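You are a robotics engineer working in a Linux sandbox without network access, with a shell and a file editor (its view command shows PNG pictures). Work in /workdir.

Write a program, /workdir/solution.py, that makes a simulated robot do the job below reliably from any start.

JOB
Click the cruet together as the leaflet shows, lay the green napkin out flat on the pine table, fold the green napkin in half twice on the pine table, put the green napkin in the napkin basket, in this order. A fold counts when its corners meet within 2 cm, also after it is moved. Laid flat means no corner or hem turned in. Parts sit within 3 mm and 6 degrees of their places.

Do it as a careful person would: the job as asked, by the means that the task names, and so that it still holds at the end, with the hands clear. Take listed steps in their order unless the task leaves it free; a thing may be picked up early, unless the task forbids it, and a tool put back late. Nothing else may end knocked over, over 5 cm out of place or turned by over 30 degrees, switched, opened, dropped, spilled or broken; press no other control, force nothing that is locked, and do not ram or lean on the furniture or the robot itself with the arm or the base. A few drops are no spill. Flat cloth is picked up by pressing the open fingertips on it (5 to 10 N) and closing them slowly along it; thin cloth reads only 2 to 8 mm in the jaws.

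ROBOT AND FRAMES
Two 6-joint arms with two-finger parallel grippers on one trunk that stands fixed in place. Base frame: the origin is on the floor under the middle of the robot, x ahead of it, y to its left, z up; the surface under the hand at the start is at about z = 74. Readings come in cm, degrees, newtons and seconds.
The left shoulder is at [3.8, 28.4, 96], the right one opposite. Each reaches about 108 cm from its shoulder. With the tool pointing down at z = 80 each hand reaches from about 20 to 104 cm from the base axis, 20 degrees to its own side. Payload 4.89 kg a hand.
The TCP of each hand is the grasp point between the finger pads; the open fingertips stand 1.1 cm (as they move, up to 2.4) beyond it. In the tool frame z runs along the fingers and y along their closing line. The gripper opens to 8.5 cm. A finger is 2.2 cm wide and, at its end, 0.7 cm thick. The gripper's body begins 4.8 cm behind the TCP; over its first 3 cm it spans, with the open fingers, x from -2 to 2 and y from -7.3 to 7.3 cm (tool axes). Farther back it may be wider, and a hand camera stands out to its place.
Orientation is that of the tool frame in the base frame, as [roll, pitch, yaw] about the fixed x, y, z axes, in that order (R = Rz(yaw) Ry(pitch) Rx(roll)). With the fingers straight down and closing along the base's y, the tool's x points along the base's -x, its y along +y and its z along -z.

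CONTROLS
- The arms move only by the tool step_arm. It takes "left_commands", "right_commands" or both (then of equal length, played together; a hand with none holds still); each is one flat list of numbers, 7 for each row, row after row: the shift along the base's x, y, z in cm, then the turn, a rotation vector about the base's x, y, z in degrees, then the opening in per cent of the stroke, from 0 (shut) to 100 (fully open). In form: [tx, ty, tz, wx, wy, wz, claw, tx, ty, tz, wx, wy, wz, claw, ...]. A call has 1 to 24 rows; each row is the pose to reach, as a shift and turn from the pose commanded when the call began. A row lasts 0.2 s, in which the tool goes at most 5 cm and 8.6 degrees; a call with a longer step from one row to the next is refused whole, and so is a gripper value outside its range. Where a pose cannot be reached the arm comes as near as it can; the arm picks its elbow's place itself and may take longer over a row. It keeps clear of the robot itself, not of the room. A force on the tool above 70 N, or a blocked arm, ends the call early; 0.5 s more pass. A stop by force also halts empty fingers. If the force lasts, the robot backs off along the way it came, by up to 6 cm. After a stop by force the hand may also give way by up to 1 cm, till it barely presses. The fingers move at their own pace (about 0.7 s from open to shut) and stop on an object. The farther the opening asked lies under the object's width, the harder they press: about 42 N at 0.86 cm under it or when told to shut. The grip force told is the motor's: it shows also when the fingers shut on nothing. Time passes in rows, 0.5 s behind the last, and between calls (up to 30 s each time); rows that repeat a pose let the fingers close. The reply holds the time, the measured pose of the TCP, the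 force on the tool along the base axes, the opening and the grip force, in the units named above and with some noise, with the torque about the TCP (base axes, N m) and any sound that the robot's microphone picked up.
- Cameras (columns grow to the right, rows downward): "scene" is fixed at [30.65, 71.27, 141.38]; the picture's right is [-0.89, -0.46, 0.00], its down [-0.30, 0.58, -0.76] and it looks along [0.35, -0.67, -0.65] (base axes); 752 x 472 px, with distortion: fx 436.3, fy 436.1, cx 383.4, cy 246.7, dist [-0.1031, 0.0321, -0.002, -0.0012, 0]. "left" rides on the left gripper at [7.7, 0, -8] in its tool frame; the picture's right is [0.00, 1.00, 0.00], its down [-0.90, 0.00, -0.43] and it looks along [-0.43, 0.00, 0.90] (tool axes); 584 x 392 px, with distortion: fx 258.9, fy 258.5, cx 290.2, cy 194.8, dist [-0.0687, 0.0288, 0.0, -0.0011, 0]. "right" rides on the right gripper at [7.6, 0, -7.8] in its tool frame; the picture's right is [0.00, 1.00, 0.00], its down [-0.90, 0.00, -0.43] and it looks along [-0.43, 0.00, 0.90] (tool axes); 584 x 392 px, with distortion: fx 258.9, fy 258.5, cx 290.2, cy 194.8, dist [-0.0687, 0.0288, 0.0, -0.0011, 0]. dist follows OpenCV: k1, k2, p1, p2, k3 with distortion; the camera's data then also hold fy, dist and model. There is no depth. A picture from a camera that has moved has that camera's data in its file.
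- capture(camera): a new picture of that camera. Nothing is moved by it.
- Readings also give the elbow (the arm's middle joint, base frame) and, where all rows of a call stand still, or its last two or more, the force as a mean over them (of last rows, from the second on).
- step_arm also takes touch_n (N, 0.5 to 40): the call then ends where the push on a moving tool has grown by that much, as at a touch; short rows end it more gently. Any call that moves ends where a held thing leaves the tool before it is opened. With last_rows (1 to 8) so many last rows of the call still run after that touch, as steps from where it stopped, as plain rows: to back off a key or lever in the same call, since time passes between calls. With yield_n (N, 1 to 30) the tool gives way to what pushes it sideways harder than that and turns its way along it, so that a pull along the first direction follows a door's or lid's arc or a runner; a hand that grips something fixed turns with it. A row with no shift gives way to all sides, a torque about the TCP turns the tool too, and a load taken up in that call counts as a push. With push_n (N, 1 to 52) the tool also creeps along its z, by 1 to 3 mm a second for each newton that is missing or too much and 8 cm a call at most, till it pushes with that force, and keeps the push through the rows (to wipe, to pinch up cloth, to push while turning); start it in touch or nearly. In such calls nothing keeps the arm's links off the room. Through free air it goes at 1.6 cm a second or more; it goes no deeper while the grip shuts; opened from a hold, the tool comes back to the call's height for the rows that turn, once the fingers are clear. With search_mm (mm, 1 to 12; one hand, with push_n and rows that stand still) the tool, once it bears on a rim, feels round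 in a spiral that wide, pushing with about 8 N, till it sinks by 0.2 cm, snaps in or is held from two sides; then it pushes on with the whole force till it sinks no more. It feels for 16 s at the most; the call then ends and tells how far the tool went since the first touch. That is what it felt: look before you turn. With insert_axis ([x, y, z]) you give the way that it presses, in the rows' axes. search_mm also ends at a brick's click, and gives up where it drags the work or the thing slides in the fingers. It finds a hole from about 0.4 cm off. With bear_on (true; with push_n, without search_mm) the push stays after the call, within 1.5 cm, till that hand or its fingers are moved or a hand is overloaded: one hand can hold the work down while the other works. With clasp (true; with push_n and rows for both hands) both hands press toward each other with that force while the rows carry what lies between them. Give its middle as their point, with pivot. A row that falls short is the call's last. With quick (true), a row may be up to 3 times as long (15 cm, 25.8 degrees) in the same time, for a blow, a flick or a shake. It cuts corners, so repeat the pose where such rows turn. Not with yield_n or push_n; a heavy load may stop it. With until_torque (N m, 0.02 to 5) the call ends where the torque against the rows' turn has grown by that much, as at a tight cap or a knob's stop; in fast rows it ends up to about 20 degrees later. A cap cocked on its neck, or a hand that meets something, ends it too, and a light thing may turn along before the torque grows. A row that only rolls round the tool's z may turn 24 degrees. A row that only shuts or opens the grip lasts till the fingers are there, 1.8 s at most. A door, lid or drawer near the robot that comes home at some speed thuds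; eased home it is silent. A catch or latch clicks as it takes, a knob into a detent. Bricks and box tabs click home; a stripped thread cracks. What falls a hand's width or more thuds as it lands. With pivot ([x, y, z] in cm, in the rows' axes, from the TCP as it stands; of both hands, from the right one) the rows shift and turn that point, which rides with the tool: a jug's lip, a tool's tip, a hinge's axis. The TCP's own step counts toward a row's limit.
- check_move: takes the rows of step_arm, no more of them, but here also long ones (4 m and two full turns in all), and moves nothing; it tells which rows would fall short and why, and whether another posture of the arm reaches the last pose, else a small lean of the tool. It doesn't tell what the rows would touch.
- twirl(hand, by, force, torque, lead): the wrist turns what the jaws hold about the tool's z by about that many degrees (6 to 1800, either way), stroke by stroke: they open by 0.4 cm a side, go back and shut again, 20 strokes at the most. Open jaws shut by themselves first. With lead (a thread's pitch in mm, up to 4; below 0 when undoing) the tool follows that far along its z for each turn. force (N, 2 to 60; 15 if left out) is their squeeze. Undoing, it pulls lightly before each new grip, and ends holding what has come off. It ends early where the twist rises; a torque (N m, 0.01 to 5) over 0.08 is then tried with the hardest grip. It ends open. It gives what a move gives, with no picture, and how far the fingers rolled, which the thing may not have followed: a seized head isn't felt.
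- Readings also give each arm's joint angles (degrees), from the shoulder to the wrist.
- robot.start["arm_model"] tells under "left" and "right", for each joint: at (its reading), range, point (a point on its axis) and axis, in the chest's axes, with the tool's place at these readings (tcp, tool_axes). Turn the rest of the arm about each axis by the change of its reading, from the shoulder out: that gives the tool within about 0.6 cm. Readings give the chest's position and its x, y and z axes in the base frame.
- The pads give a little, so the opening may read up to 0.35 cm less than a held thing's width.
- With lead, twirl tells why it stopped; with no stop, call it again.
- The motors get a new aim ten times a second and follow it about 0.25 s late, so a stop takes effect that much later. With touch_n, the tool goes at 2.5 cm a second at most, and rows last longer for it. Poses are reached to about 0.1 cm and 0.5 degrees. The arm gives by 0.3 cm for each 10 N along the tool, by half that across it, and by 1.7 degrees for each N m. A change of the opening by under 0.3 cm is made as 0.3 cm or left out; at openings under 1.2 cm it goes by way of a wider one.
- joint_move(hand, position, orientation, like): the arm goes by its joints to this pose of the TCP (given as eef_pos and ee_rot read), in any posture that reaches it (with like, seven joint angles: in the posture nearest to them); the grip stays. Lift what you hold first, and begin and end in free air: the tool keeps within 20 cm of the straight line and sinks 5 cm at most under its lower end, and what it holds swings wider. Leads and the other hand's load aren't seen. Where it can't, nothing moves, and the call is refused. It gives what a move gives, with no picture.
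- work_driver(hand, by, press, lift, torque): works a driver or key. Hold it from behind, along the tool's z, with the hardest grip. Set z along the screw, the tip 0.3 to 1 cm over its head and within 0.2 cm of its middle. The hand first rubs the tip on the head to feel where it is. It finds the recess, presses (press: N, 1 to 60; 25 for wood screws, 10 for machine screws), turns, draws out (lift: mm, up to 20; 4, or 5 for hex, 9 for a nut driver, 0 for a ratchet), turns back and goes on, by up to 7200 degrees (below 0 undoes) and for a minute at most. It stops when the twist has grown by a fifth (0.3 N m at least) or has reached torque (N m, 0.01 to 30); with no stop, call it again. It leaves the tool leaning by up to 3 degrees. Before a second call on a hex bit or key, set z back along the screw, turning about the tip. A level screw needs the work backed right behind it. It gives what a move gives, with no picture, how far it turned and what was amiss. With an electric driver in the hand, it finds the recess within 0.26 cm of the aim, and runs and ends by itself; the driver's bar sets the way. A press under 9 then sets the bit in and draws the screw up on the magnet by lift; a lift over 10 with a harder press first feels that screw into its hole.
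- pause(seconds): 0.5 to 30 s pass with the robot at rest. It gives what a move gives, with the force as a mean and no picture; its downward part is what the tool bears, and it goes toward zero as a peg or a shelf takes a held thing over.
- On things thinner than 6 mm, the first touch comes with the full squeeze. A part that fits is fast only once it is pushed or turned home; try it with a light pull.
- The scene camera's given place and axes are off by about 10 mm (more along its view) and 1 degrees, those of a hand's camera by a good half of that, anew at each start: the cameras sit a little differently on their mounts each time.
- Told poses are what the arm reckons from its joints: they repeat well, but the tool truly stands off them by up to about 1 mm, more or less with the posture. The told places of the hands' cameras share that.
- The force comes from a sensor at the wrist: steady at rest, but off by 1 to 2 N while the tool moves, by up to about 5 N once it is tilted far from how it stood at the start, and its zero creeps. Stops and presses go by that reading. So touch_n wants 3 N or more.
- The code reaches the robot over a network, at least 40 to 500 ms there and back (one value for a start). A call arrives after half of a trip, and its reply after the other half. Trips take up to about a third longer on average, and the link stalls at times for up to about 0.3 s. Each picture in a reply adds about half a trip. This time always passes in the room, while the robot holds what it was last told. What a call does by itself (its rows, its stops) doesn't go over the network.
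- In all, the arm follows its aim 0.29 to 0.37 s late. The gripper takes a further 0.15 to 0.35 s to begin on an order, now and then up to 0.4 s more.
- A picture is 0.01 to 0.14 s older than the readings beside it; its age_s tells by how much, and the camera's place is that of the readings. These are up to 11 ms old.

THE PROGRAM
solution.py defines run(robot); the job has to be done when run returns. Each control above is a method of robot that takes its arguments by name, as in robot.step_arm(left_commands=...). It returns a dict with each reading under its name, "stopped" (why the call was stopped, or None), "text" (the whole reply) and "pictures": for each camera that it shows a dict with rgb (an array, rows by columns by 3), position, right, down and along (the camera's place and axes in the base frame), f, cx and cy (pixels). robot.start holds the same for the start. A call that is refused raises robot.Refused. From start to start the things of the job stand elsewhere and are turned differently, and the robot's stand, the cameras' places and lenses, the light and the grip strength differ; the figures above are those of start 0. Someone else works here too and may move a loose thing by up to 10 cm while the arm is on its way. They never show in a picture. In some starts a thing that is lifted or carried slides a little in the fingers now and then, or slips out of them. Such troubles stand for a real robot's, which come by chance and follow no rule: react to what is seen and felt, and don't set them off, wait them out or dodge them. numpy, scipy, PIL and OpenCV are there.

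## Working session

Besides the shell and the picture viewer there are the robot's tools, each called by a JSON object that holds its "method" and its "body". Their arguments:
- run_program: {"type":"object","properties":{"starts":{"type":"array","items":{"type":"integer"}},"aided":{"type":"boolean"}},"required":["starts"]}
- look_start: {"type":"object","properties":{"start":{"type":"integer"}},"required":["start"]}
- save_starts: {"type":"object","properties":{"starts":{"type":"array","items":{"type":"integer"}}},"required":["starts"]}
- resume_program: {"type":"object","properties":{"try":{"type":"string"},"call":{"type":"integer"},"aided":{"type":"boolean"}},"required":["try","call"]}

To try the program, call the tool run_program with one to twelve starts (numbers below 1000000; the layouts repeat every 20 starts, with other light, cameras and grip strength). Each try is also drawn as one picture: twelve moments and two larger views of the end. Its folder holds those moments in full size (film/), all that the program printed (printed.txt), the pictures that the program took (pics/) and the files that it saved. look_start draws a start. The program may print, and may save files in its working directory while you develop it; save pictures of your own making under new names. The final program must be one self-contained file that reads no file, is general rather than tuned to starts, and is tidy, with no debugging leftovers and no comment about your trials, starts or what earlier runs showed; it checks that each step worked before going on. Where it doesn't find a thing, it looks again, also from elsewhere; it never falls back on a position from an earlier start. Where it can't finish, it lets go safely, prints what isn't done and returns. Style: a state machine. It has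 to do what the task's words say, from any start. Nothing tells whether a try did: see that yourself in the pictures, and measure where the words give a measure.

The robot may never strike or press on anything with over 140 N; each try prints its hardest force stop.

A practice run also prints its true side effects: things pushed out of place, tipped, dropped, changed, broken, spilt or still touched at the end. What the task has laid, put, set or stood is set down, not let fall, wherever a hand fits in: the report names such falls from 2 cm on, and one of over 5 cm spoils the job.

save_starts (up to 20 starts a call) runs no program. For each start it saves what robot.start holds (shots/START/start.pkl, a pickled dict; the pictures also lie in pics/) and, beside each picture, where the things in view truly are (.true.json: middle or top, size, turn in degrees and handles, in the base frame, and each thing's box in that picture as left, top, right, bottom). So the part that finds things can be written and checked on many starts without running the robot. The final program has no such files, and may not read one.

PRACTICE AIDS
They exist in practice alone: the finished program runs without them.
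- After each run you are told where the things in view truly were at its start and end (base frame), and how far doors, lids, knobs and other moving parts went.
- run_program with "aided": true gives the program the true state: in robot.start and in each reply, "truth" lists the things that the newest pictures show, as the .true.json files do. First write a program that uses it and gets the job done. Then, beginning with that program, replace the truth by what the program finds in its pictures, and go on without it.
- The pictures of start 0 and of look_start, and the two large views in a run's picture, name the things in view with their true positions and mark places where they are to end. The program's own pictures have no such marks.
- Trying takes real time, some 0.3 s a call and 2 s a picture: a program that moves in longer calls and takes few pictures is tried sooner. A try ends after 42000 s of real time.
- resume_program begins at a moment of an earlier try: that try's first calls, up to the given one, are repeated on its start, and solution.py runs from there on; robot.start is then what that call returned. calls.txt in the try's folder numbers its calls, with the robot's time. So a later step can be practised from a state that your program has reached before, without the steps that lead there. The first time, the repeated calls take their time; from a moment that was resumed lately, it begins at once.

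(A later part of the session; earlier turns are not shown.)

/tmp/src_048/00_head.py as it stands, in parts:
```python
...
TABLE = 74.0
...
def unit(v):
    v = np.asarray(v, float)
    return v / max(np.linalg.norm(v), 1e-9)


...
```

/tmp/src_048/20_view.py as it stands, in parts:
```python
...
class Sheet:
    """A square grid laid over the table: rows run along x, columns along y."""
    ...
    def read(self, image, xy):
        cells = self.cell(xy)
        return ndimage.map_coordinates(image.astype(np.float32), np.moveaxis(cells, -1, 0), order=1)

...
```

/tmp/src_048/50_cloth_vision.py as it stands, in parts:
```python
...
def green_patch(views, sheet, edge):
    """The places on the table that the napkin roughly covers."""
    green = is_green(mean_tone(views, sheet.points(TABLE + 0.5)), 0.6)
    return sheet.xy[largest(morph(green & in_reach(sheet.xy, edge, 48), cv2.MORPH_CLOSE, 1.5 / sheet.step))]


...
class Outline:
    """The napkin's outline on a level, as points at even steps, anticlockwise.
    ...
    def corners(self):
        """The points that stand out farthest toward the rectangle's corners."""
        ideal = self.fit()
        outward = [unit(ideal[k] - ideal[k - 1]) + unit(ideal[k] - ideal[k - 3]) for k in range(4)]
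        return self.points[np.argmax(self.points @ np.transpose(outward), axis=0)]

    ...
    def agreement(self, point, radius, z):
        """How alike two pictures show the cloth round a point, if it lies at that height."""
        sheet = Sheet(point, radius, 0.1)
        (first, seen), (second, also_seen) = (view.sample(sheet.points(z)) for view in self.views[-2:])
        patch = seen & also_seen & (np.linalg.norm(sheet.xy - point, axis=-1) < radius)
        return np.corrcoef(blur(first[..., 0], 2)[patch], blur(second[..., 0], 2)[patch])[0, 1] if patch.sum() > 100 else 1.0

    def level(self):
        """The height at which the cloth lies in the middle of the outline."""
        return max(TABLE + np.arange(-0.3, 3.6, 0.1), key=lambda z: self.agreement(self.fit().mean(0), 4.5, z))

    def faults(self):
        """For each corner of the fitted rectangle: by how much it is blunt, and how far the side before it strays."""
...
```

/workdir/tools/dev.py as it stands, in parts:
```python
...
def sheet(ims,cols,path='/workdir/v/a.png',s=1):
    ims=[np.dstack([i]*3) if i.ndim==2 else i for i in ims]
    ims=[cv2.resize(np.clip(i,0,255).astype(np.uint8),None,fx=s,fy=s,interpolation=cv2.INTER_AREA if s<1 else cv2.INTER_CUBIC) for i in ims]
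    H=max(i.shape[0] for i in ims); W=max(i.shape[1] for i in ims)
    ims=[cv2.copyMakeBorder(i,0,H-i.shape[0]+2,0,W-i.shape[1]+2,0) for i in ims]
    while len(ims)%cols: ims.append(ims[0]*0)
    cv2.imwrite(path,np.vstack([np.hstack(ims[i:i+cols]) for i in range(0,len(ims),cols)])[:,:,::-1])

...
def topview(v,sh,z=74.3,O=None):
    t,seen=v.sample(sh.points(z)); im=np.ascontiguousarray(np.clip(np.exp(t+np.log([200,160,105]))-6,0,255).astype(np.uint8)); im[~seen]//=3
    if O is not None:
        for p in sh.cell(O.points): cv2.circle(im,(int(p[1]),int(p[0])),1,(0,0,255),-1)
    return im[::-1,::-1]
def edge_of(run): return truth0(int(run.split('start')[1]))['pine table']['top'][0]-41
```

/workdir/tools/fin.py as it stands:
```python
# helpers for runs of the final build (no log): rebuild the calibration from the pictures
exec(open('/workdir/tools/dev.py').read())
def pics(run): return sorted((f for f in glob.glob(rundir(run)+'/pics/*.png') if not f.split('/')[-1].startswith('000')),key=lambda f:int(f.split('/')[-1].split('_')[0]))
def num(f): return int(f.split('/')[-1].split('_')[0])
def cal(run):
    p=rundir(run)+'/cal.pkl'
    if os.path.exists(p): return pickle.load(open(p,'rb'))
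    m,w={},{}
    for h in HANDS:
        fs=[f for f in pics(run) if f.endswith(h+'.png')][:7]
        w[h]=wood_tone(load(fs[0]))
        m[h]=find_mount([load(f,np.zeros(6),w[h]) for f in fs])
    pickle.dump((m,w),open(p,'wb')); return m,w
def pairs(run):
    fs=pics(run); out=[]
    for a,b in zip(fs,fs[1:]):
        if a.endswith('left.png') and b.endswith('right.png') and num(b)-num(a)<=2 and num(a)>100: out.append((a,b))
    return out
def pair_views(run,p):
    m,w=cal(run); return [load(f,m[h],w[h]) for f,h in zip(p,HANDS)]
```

View /workdir/v/a.png

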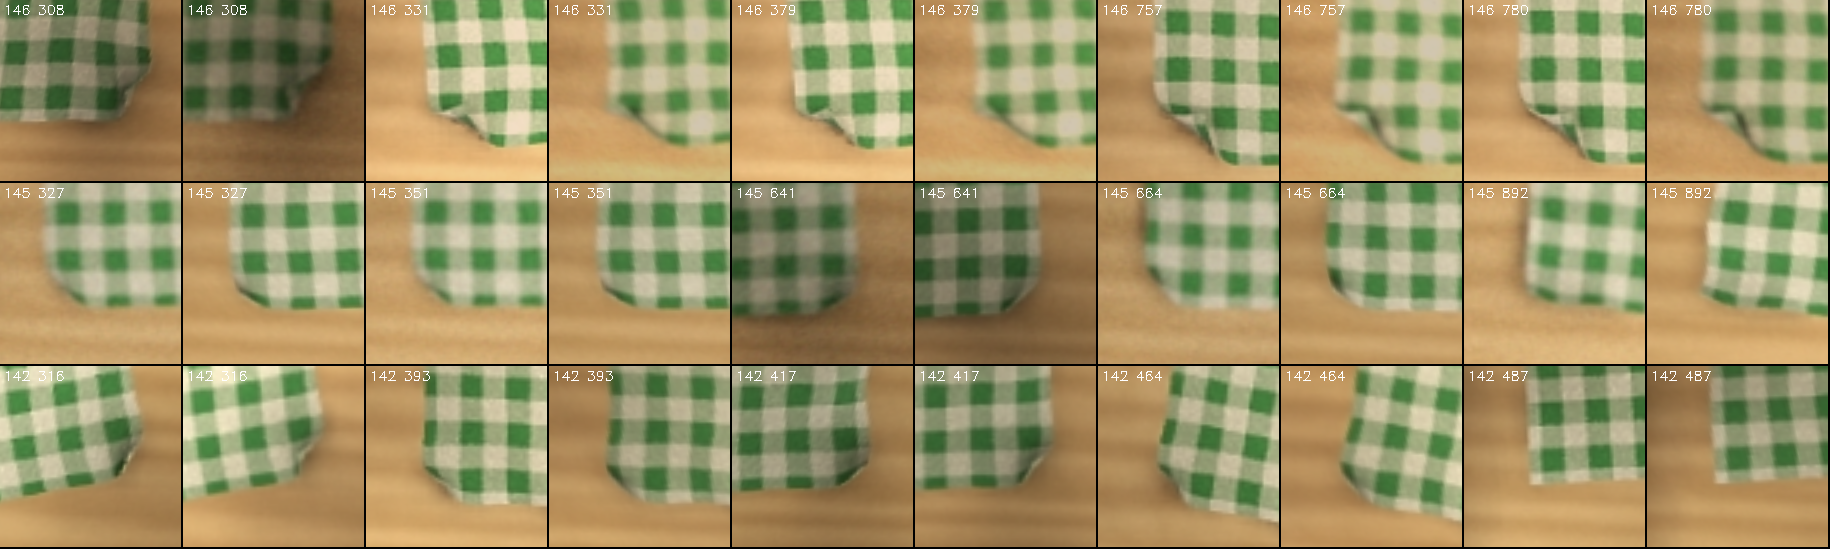

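```bash
cd /workdir; cat > /tmp/zoom2.py <<'EOF'
exec(open('/workdir/tools/fin.py').read())
ims=[]
run=sys.argv[1]; ns=[int(a) for a in sys.argv[2:]]
e=edge_of(run)
for p in pairs(run):
    if num(p[0]) not in ns: continue
    vs=pair_views(run,p)
    patch=green_patch(vs,Sheet((e+23,-8),50,0.4),e)
    half=18 if len(patch)*0.16>300 else 11
    for v in vs:
        im=np.ascontiguousarray(topview(v,Sheet(patch.mean(0),half,half/225),74.5)); cv2.putText(im,f"{run[-3:]} {num(p[0])}",(3,14),0,0.45,(255,255,255),1); ims.append(im)
sheet(ims,4)
EOF
python3 /tmp/zoom2.py 048_start142 487 506 527 534 555 562
```

```text
(no output)
```

View /workdir/v/a.png

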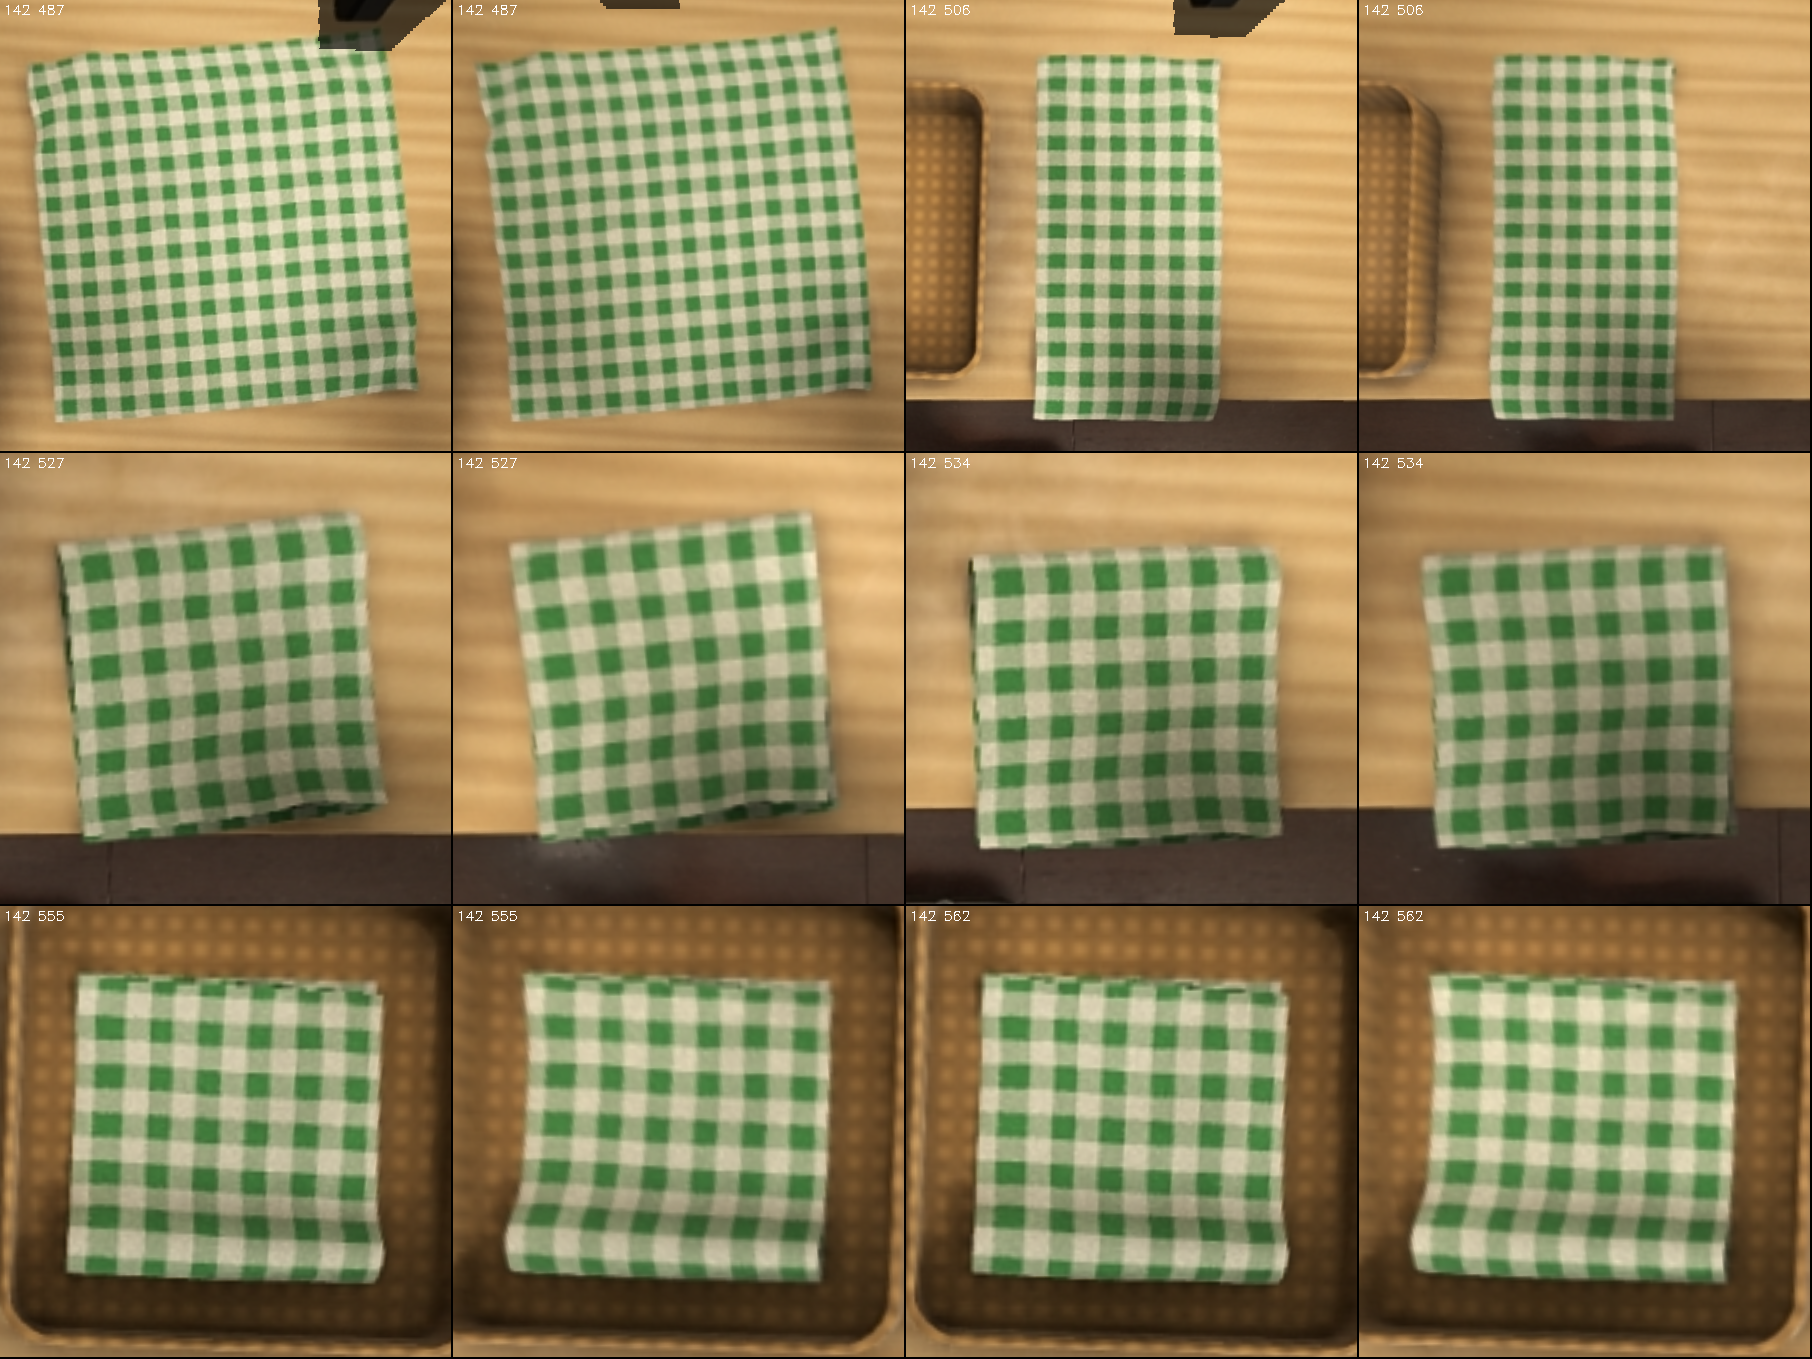

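```bash
cd /workdir; cat > /tmp/zoom3.py <<'EOF'
exec(open('/workdir/tools/fin.py').read())
ims=[]
for s in range(140,152):
    run=f'048_start{s}'; e=edge_of(run); last=None; lays=[]
    for p in pairs(run):
        vs=pair_views(run,p)
        if vs[0].origin[2]<105: continue
        patch=green_patch(vs,Sheet((e+23,-8),50,0.4),e)
        if not len(patch): continue
        a=len(patch)*0.16/900; lays.append(f'{a:.2f}')
        if 0.38<a<0.52 and patch[:,0].min()<e+1 and np.ptp(patch[:,1])<18 : last=p,vs,patch
    print(s,' '.join(lays))
    if not last: continue
    p,vs,patch=last
    O=Outline(vs,patch.mean(0),e,TABLE+0.4,5.0); cs=O.corners(); lv=O.level()
    ly=[O.agreement(c+1.3*unit(cs.mean(0)-c),1.3,lv+0.05) for c in cs]
    print('   ',num(p[0]),O.extent,O.faults(),round(lv-74,2),np.array(ly))
    for k in (1,0):
        for v in vs:
            im=np.ascontiguousarray(topview(v,Sheet(cs[k]+1.5*unit(cs.mean(0)-cs[k]),4,0.04),74.4)); cv2.putText(im,f"{s} {num(p[0])} c{k}",(3,14),0,0.45,(255,255,255),1); ims.append(im)
sheet(ims,8)
EOF
python3 /tmp/zoom3.py
```

```text
140 0.31 0.40 0.58 0.83 0.37 0.19 0.16 0.00 0.21 0.21
141 0.33 0.34 0.52 0.83 0.89 0.89 0.88 0.42 0.21 0.17 0.01 0.23 0.23
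142 0.33 0.63 0.86 0.65 0.87 0.88 0.89 0.89 0.87 0.89 0.39 0.21 0.17 0.03 0.22 0.22
143 0.32 0.67 0.88 0.89 0.41 0.21 0.20 0.19 0.02 0.23 0.23
144 0.32 0.33 0.60 0.77 0.75 0.84 0.88 0.88 0.41 0.20 0.18 0.03 0.23 0.23
    397 [29.36 14.62] (array([0.69, 0.66, 0.51, 0.24]), array([0.16, 0.26, 0.19, 0.13])) 0.1 [0.92 0.98 0.99 0.96]
145 0.32 0.34 0.50 0.84 0.82 0.88 0.89 0.83 0.88 0.89 0.83 0.75 0.90 0.90 0.88 0.79 0.90 0.88 0.89 0.88 0.89 0.88 0.78 0.86 0.88 0.87 0.79 0.80 0.80 0.90 0.41 0.20 0.18 0.01 0.23 0.23
146 0.32 0.33 0.37 0.63 0.87 0.87 0.87 0.87 0.86 0.88 0.87 0.88 0.77 0.78 0.81 0.73 0.74 0.74 0.73 0.74 0.66 0.84 0.86 0.87 0.87 0.85 0.87 0.87 0.87 0.88 0.76 0.79 0.79 0.70 0.69 0.77 0.79 0.78 0.75
147 0.33 0.46 0.87 0.39 0.19 0.16 0.02 0.20 0.20
    321 [29.09 14.5 ] (array([0.06, 0.53, 0.59, 0.23]), array([0.11, 0.37, 0.13, 0.26])) 0.3 [0.83 0.97 0.99 0.59]
148 0.33 0.34 0.52 0.87 0.39 0.16 0.16 0.04 0.20 0.20
    307 [29.19 14.38] (array([0.16, 0.62, 0.47, 0.27]), array([0.13, 0.34, 0.26, 0.27])) 0.1 [0.98 0.95 0.97 0.48]
149 0.33 0.35 0.68 0.68 0.64 0.66 0.66 0.80 0.87 0.86 0.89 0.39 0.19 0.16 0.01 0.20 0.20
    439 [29.06 14.49] (array([ 0.22,  0.55,  0.53, -0.11]), array([0.14, 0.4 , 0.1 , 0.12])) 0.4 [0.95 0.92 0.94 0.11]
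150 0.33 0.66 0.88 0.88 0.40 0.38 0.16 0.17 0.23 0.41 0.43 0.43 0.17 0.23 0.29 0.67 0.85 0.86 0.87 0.87 0.87 0.78 0.87 0.81 0.81 0.89 0.80 0.81 0.88 0.38 0.31 0.76 0.89 0.88 0.41 0.20 0.48 0.87 0.88 0.41 0.21 0.19 0.02 0.21 0.21
    1057 [29.16 14.51] (array([0.49, 0.13, 1.28, 0.31]), array([0.17, 0.26, 0.2 , 0.35])) 0.4 [0.94 0.84 0.45 0.97]
151 0.32 0.31 0.66 0.88 0.89 0.41 0.20 0.19 0.01 0.22 0.22
    324 [29.25 14.73] (array([0.87, 0.78, 0.86, 0.06]), array([0.28, 0.34, 0.12, 0.15])) 0.3 [0.97 0.99 0.98 0.96]
```

View /workdir/v/a.png

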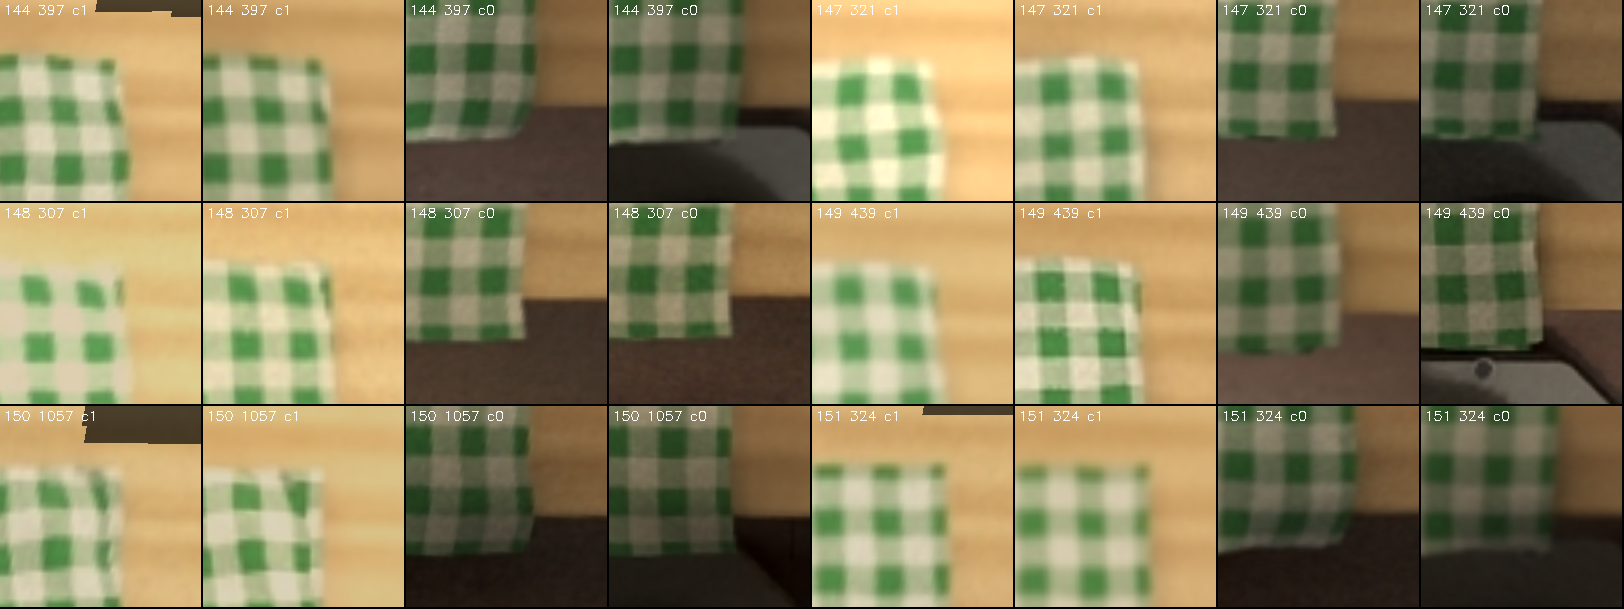

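```bash
cd /workdir; sed -i 's/0.38<a<0.52 and patch\[:,0\].min()<e+1 and np.ptp(patch\[:,1\])<18/0.35<a<0.47 and patch[:,0].min()<e+3 and np.ptp(patch[:,1])<19/; s/    print(s,.*/    print(s)/' /tmp/zoom3.py; python3 /tmp/zoom3.py
```

```text
140
    331 [28.97 14.37] (array([0.5 , 0.59, 0.15, 0.41]), array([0.29, 0.45, 0.13, 0.25])) 0.1 [0.97 0.98 0.64 0.93]
141
    380 [29.18 14.57] (array([0.87, 0.32, 0.59, 0.4 ]), array([0.2 , 0.2 , 0.2 , 0.19])) 0.3 [0.99 0.86 0.9  0.95]
142
    506 [29.15 14.51] (array([0.47, 0.27, 0.46, 0.36]), array([0.14, 0.33, 0.17, 0.19])) 0.0 [0.95 0.89 1.   0.91]
143
    326 [29.41 14.54] (array([0.91, 0.41, 0.44, 0.26]), array([0.2 , 0.23, 0.1 , 0.16])) 0.0 [0.99 0.95 0.98 0.94]
144
    397 [29.36 14.62] (array([0.69, 0.66, 0.51, 0.24]), array([0.16, 0.26, 0.19, 0.13])) 0.1 [0.92 0.98 0.99 0.96]
145
    910 [29.26 14.5 ] (array([ 0.74,  0.49, -0.02,  0.47]), array([0.11, 0.13, 0.13, 0.35])) 0.1 [0.93 0.91 0.88 0.96]
146
147
    321 [29.09 14.5 ] (array([0.06, 0.53, 0.59, 0.23]), array([0.11, 0.37, 0.13, 0.26])) 0.3 [0.83 0.97 0.99 0.59]
148
    307 [29.19 14.38] (array([0.16, 0.62, 0.47, 0.27]), array([0.13, 0.34, 0.26, 0.27])) 0.1 [0.98 0.95 0.97 0.48]
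149
    439 [29.06 14.49] (array([ 0.22,  0.55,  0.53, -0.11]), array([0.14, 0.4 , 0.1 , 0.12])) 0.4 [0.95 0.92 0.94 0.11]
150
    1057 [29.16 14.51] (array([0.49, 0.13, 1.28, 0.31]), array([0.17, 0.26, 0.2 , 0.35])) 0.4 [0.94 0.84 0.45 0.97]
151
    324 [29.25 14.73] (array([0.87, 0.78, 0.86, 0.06]), array([0.28, 0.34, 0.12, 0.15])) 0.3 [0.97 0.99 0.98 0.96]
```

View /workdir/v/a.png

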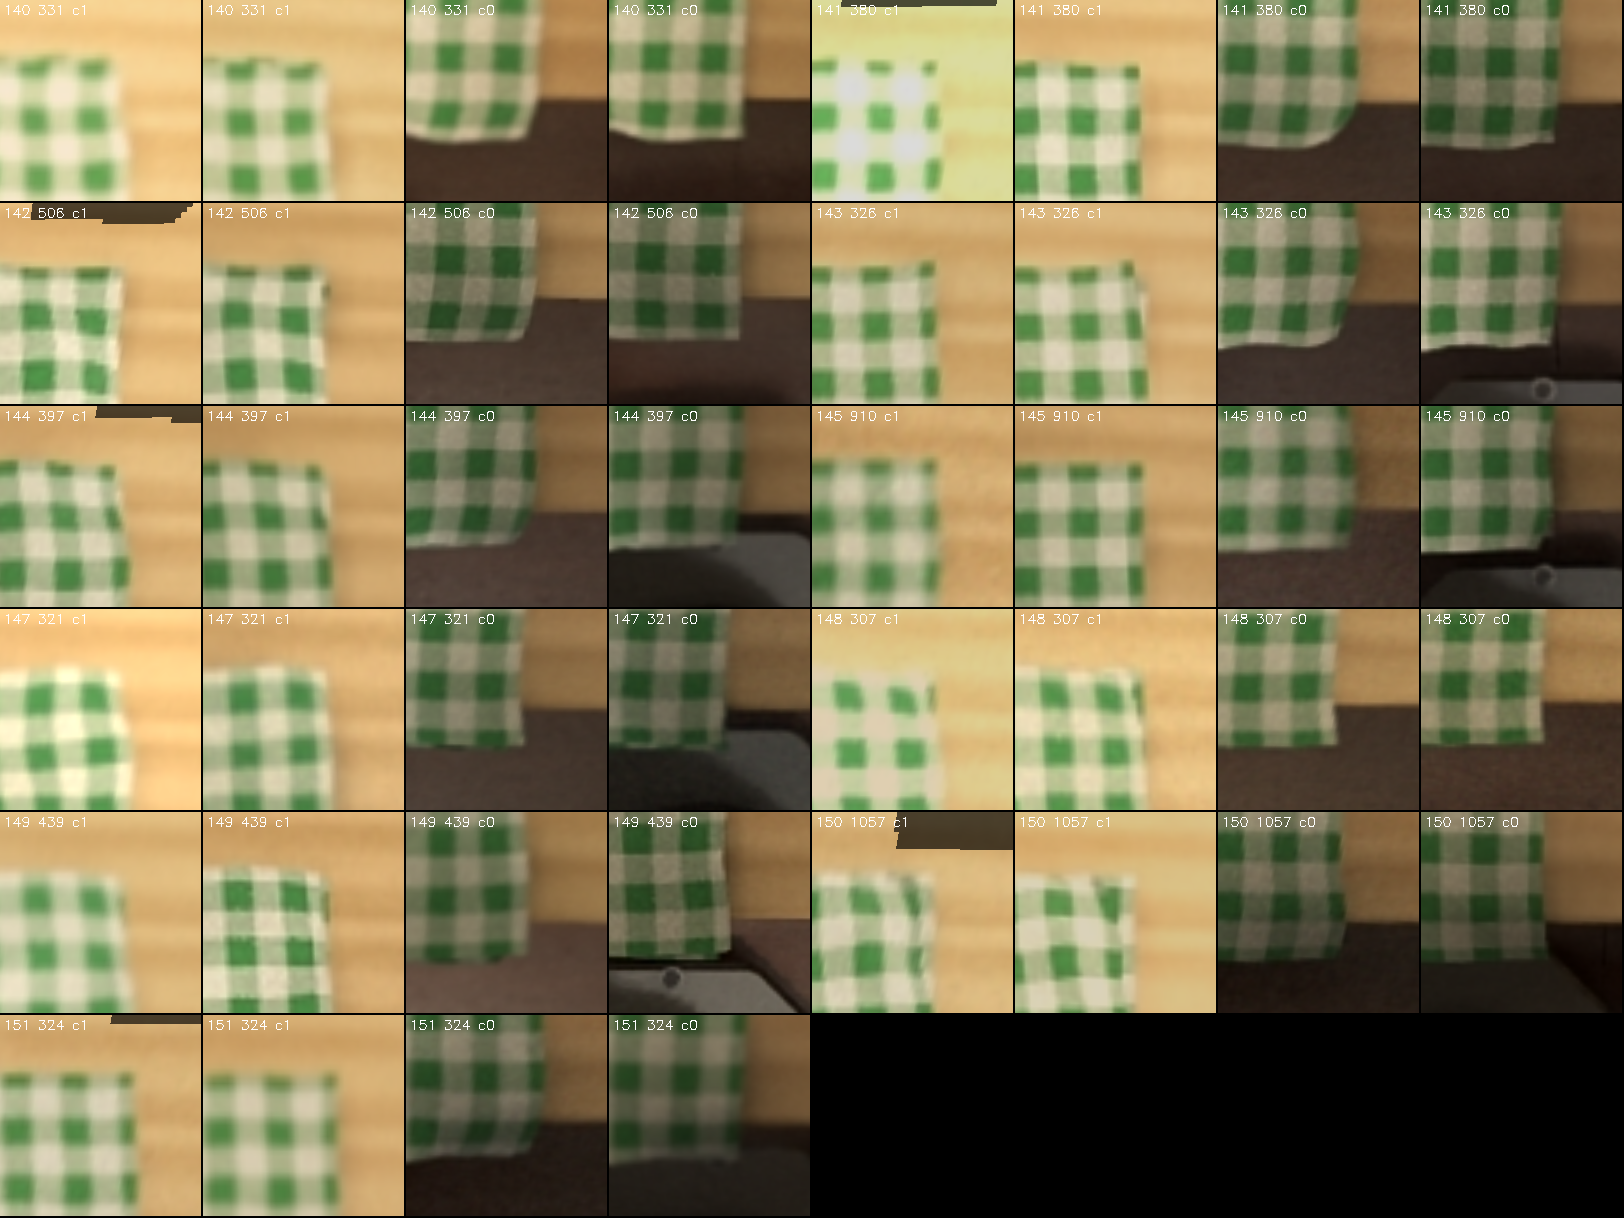

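```bash
cd /workdir; cat > /tmp/zoom4.py <<'EOF'
exec(open('/workdir/tools/fin.py').read())
ims=[]
for s in range(140,152):
    run=f'048_start{s}'; e=edge_of(run); ps=pairs(run); last=None
    for i,p in enumerate(ps):
        vs=pair_views(run,p)
        if vs[0].origin[2]<105 and 85<vs[0].origin[2] and abs(vs[0].origin[0]-e-14)<8 and abs(vs[0].origin[1]-vs[1].origin[1])<34 and i+1<len(ps): last=i; 
    if last is None: print(s,[ (num(p[0]),pair_views(run,p)[0].origin-[e,0,0]) for p in ps[-8:]]); continue
    vs=pair_views(run,ps[last]); print(s,num(ps[last][0]),vs[0].origin-[e,0,0],vs[1].origin-[e,0,0])
    c=np.array([e+4,(vs[0].origin[1]+vs[1].origin[1])/2-6])
    for v in vs:
        im=np.ascontiguousarray(topview(v,Sheet(c,6,0.04),74.3)); im=np.clip(im*1.4,0,255).astype(np.uint8); cv2.putText(im,f"{s} {num(ps[last][0])}",(3,14),0,0.45,(255,255,255),1); ims.append(im)
sheet(ims,6)
EOF
python3 /tmp/zoom4.py
```

```text
140 343 [13.79 14.33 97.11] [ 13.74 -15.26  96.31]
141 392 [13.57  8.57 96.23] [ 13.56 -20.56  96.56]
142 517 [14.18 13.55 97.05] [ 13.48 -16.2   96.5 ]
143 338 [13.68 12.92 95.94] [ 14.12 -16.15  97.36]
144 408 [14.46 12.92 96.18] [ 13.62 -15.71  97.51]
145 922 [14.14 13.75 96.17] [ 14.22 -14.79  95.68]
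146 [(942, array([ 13.15,   6.4 , 114.94])), (964, array([ 13.15,   6.34, 114.92])), (987, array([ 13.18,   6.35, 115.04])), (990, array([  4.2 ,  14.34, 114.99])), (1014, array([ 13.22,   6.72, 114.93])), (1036, array([ 13.28,   6.69, 114.99])), (1058, array([ 13.15,   6.69, 115.  ])), (1082, array([ 13.19,   6.71, 114.98]))]
147 333 [14.26 12.88 95.57] [ 14.38 -15.73  96.7 ]
148 319 [13.89 10.58 95.79] [ 14.16 -18.59  95.67]
149 451 [14.5   9.89 95.7 ] [ 13.73 -17.74  95.42]
150 1068 [14.53  7.42 97.43] [ 13.81 -22.13  95.72]
151 336 [14.56 12.47 96.26] [ 13.89 -16.63  96.31]
```

View /workdir/v/a.png

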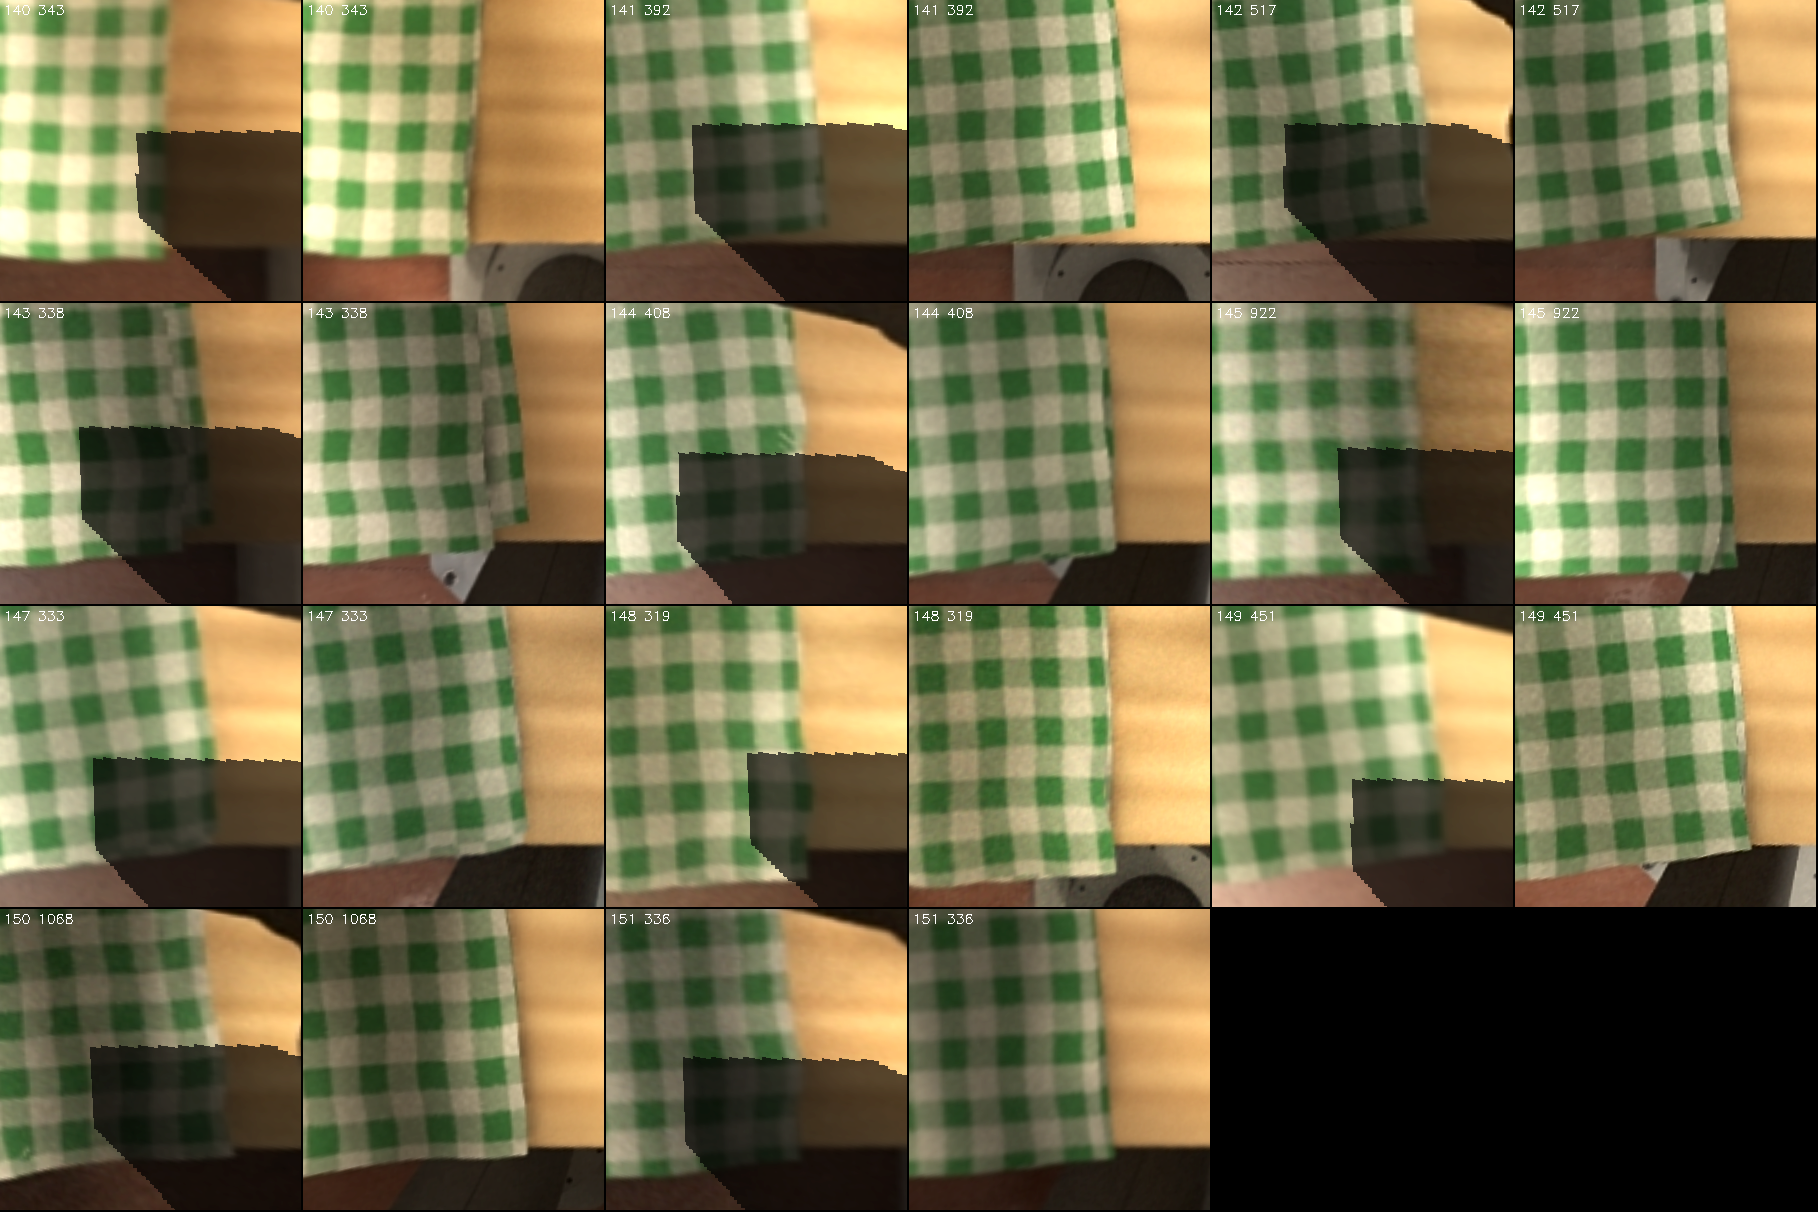

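```bash
cd /workdir; cat > /tmp/zoom5.py <<'EOF'
exec(open('/workdir/tools/fin.py').read())
ims=[]
for s,n in ((140,343),(141,392),(142,517),(143,338),(144,408),(145,922),(147,333),(148,319),(149,451),(150,1068),(150,333),(151,336)):
    run=f'048_start{s}'
    p=[p for p in pairs(run) if num(p[0])==n][0]
    im=cv2.imread(p[1])[:,:,::-1][60:330,190:400].copy(); im=cv2.resize(np.clip(im*1.25,0,255).astype(np.uint8),None,fx=1.45,fy=1.45,interpolation=cv2.INTER_CUBIC); cv2.putText(im,f"{s} {n}",(3,14),0,0.5,(255,255,255),1); ims.append(im)
sheet(ims,6)
EOF
python3 /tmp/zoom5.py
```

```text
(no output)
```

View /workdir/v/a.png

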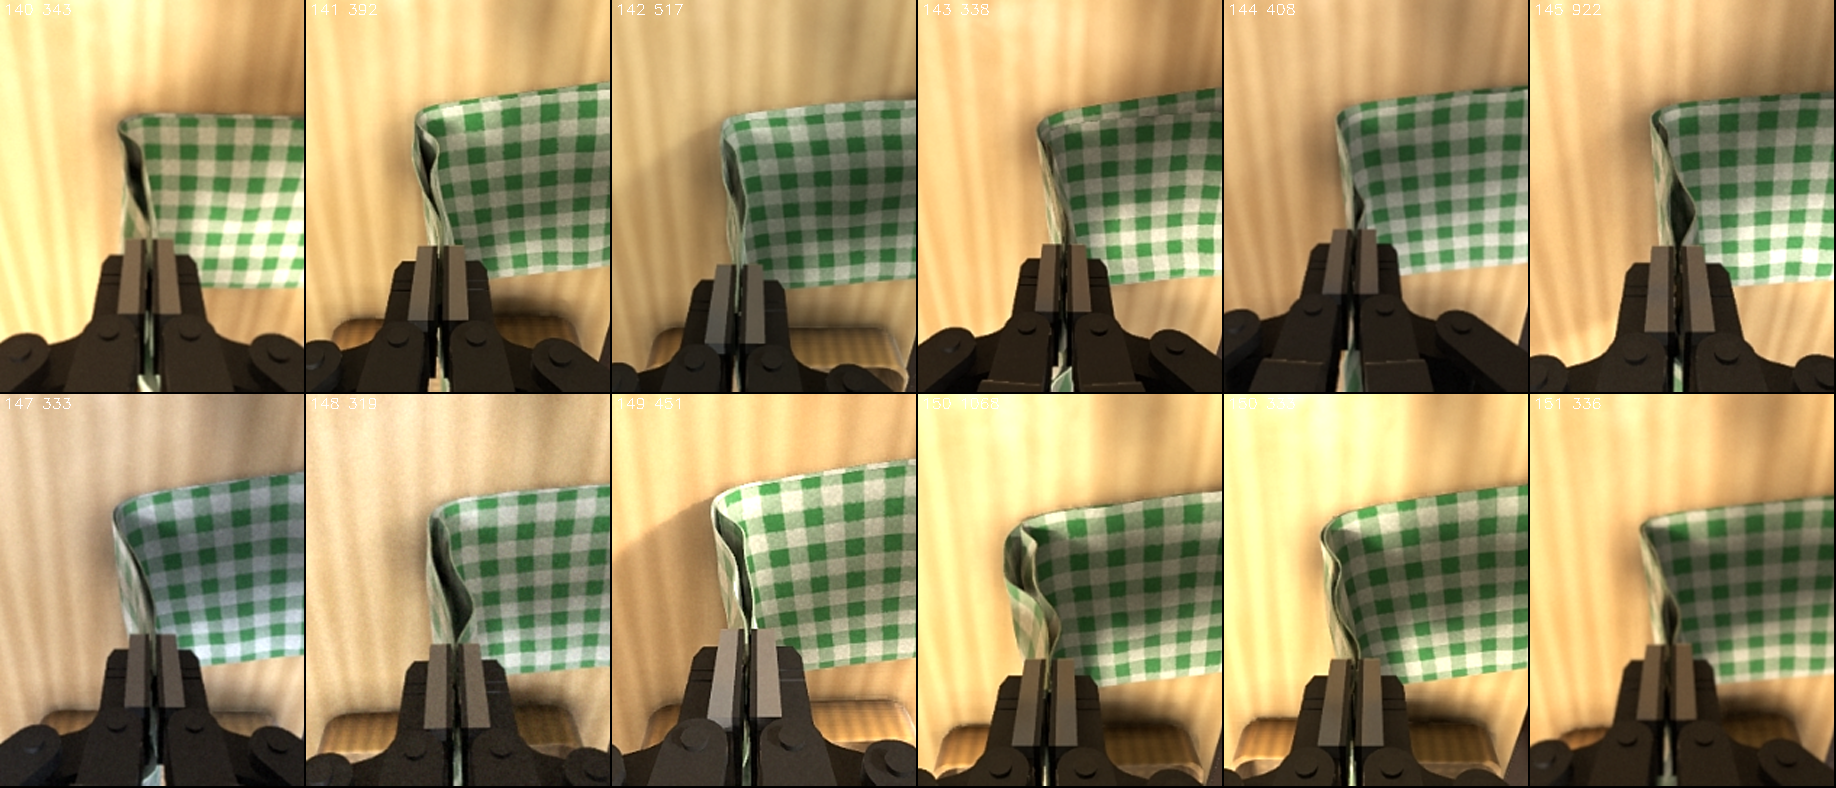

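```bash
cd /workdir; python3 /tmp/zoom2.py 048_start150 1039 1057 1077 1084 1104 1112; grep -n "" runs/048_start150/calls.txt | sed -n '338,362p' | tr '\n' ';'; cat runs/048_start150/printed.txt; ls runs/048_start150/film
```

```text
338:338 705.9 s step_arm;339:339 707.4 s step_arm;340:340 711.4 s step_arm;341:341 716.4 s step_arm;342:342 717.5 s step_arm;343:343 719.1 s step_arm;344:344 722.3 s step_arm;345:345 723.4 s step_arm;346:346 727.0 s step_arm;347:347 728.9 s step_arm;348:348 731.7 s step_arm;349:349 732.0 s capture;350:350 732.4 s capture;351:351 733.5 s check_move;352:352 735.7 s step_arm;353:353 737.7 s step_arm;354:354 740.4 s step_arm;355:355 742.2 s step_arm;356:356 743.9 s step_arm;357:357 747.0 s step_arm;358:358 752.9 s step_arm;359:359 755.2 s step_arm;360:360 758.3 s step_arm;361:361 760.1 s step_arm;362:362 762.0 s step_arm;All done.
00_0s.png
01_48s.png
02_128s.png
03_203s.png
04_395s.png
05_612s.png
06_838s.png
07_1034s.png
08_1422s.png
09_1749s.png
10_2269s.png
11_2403s.png
```

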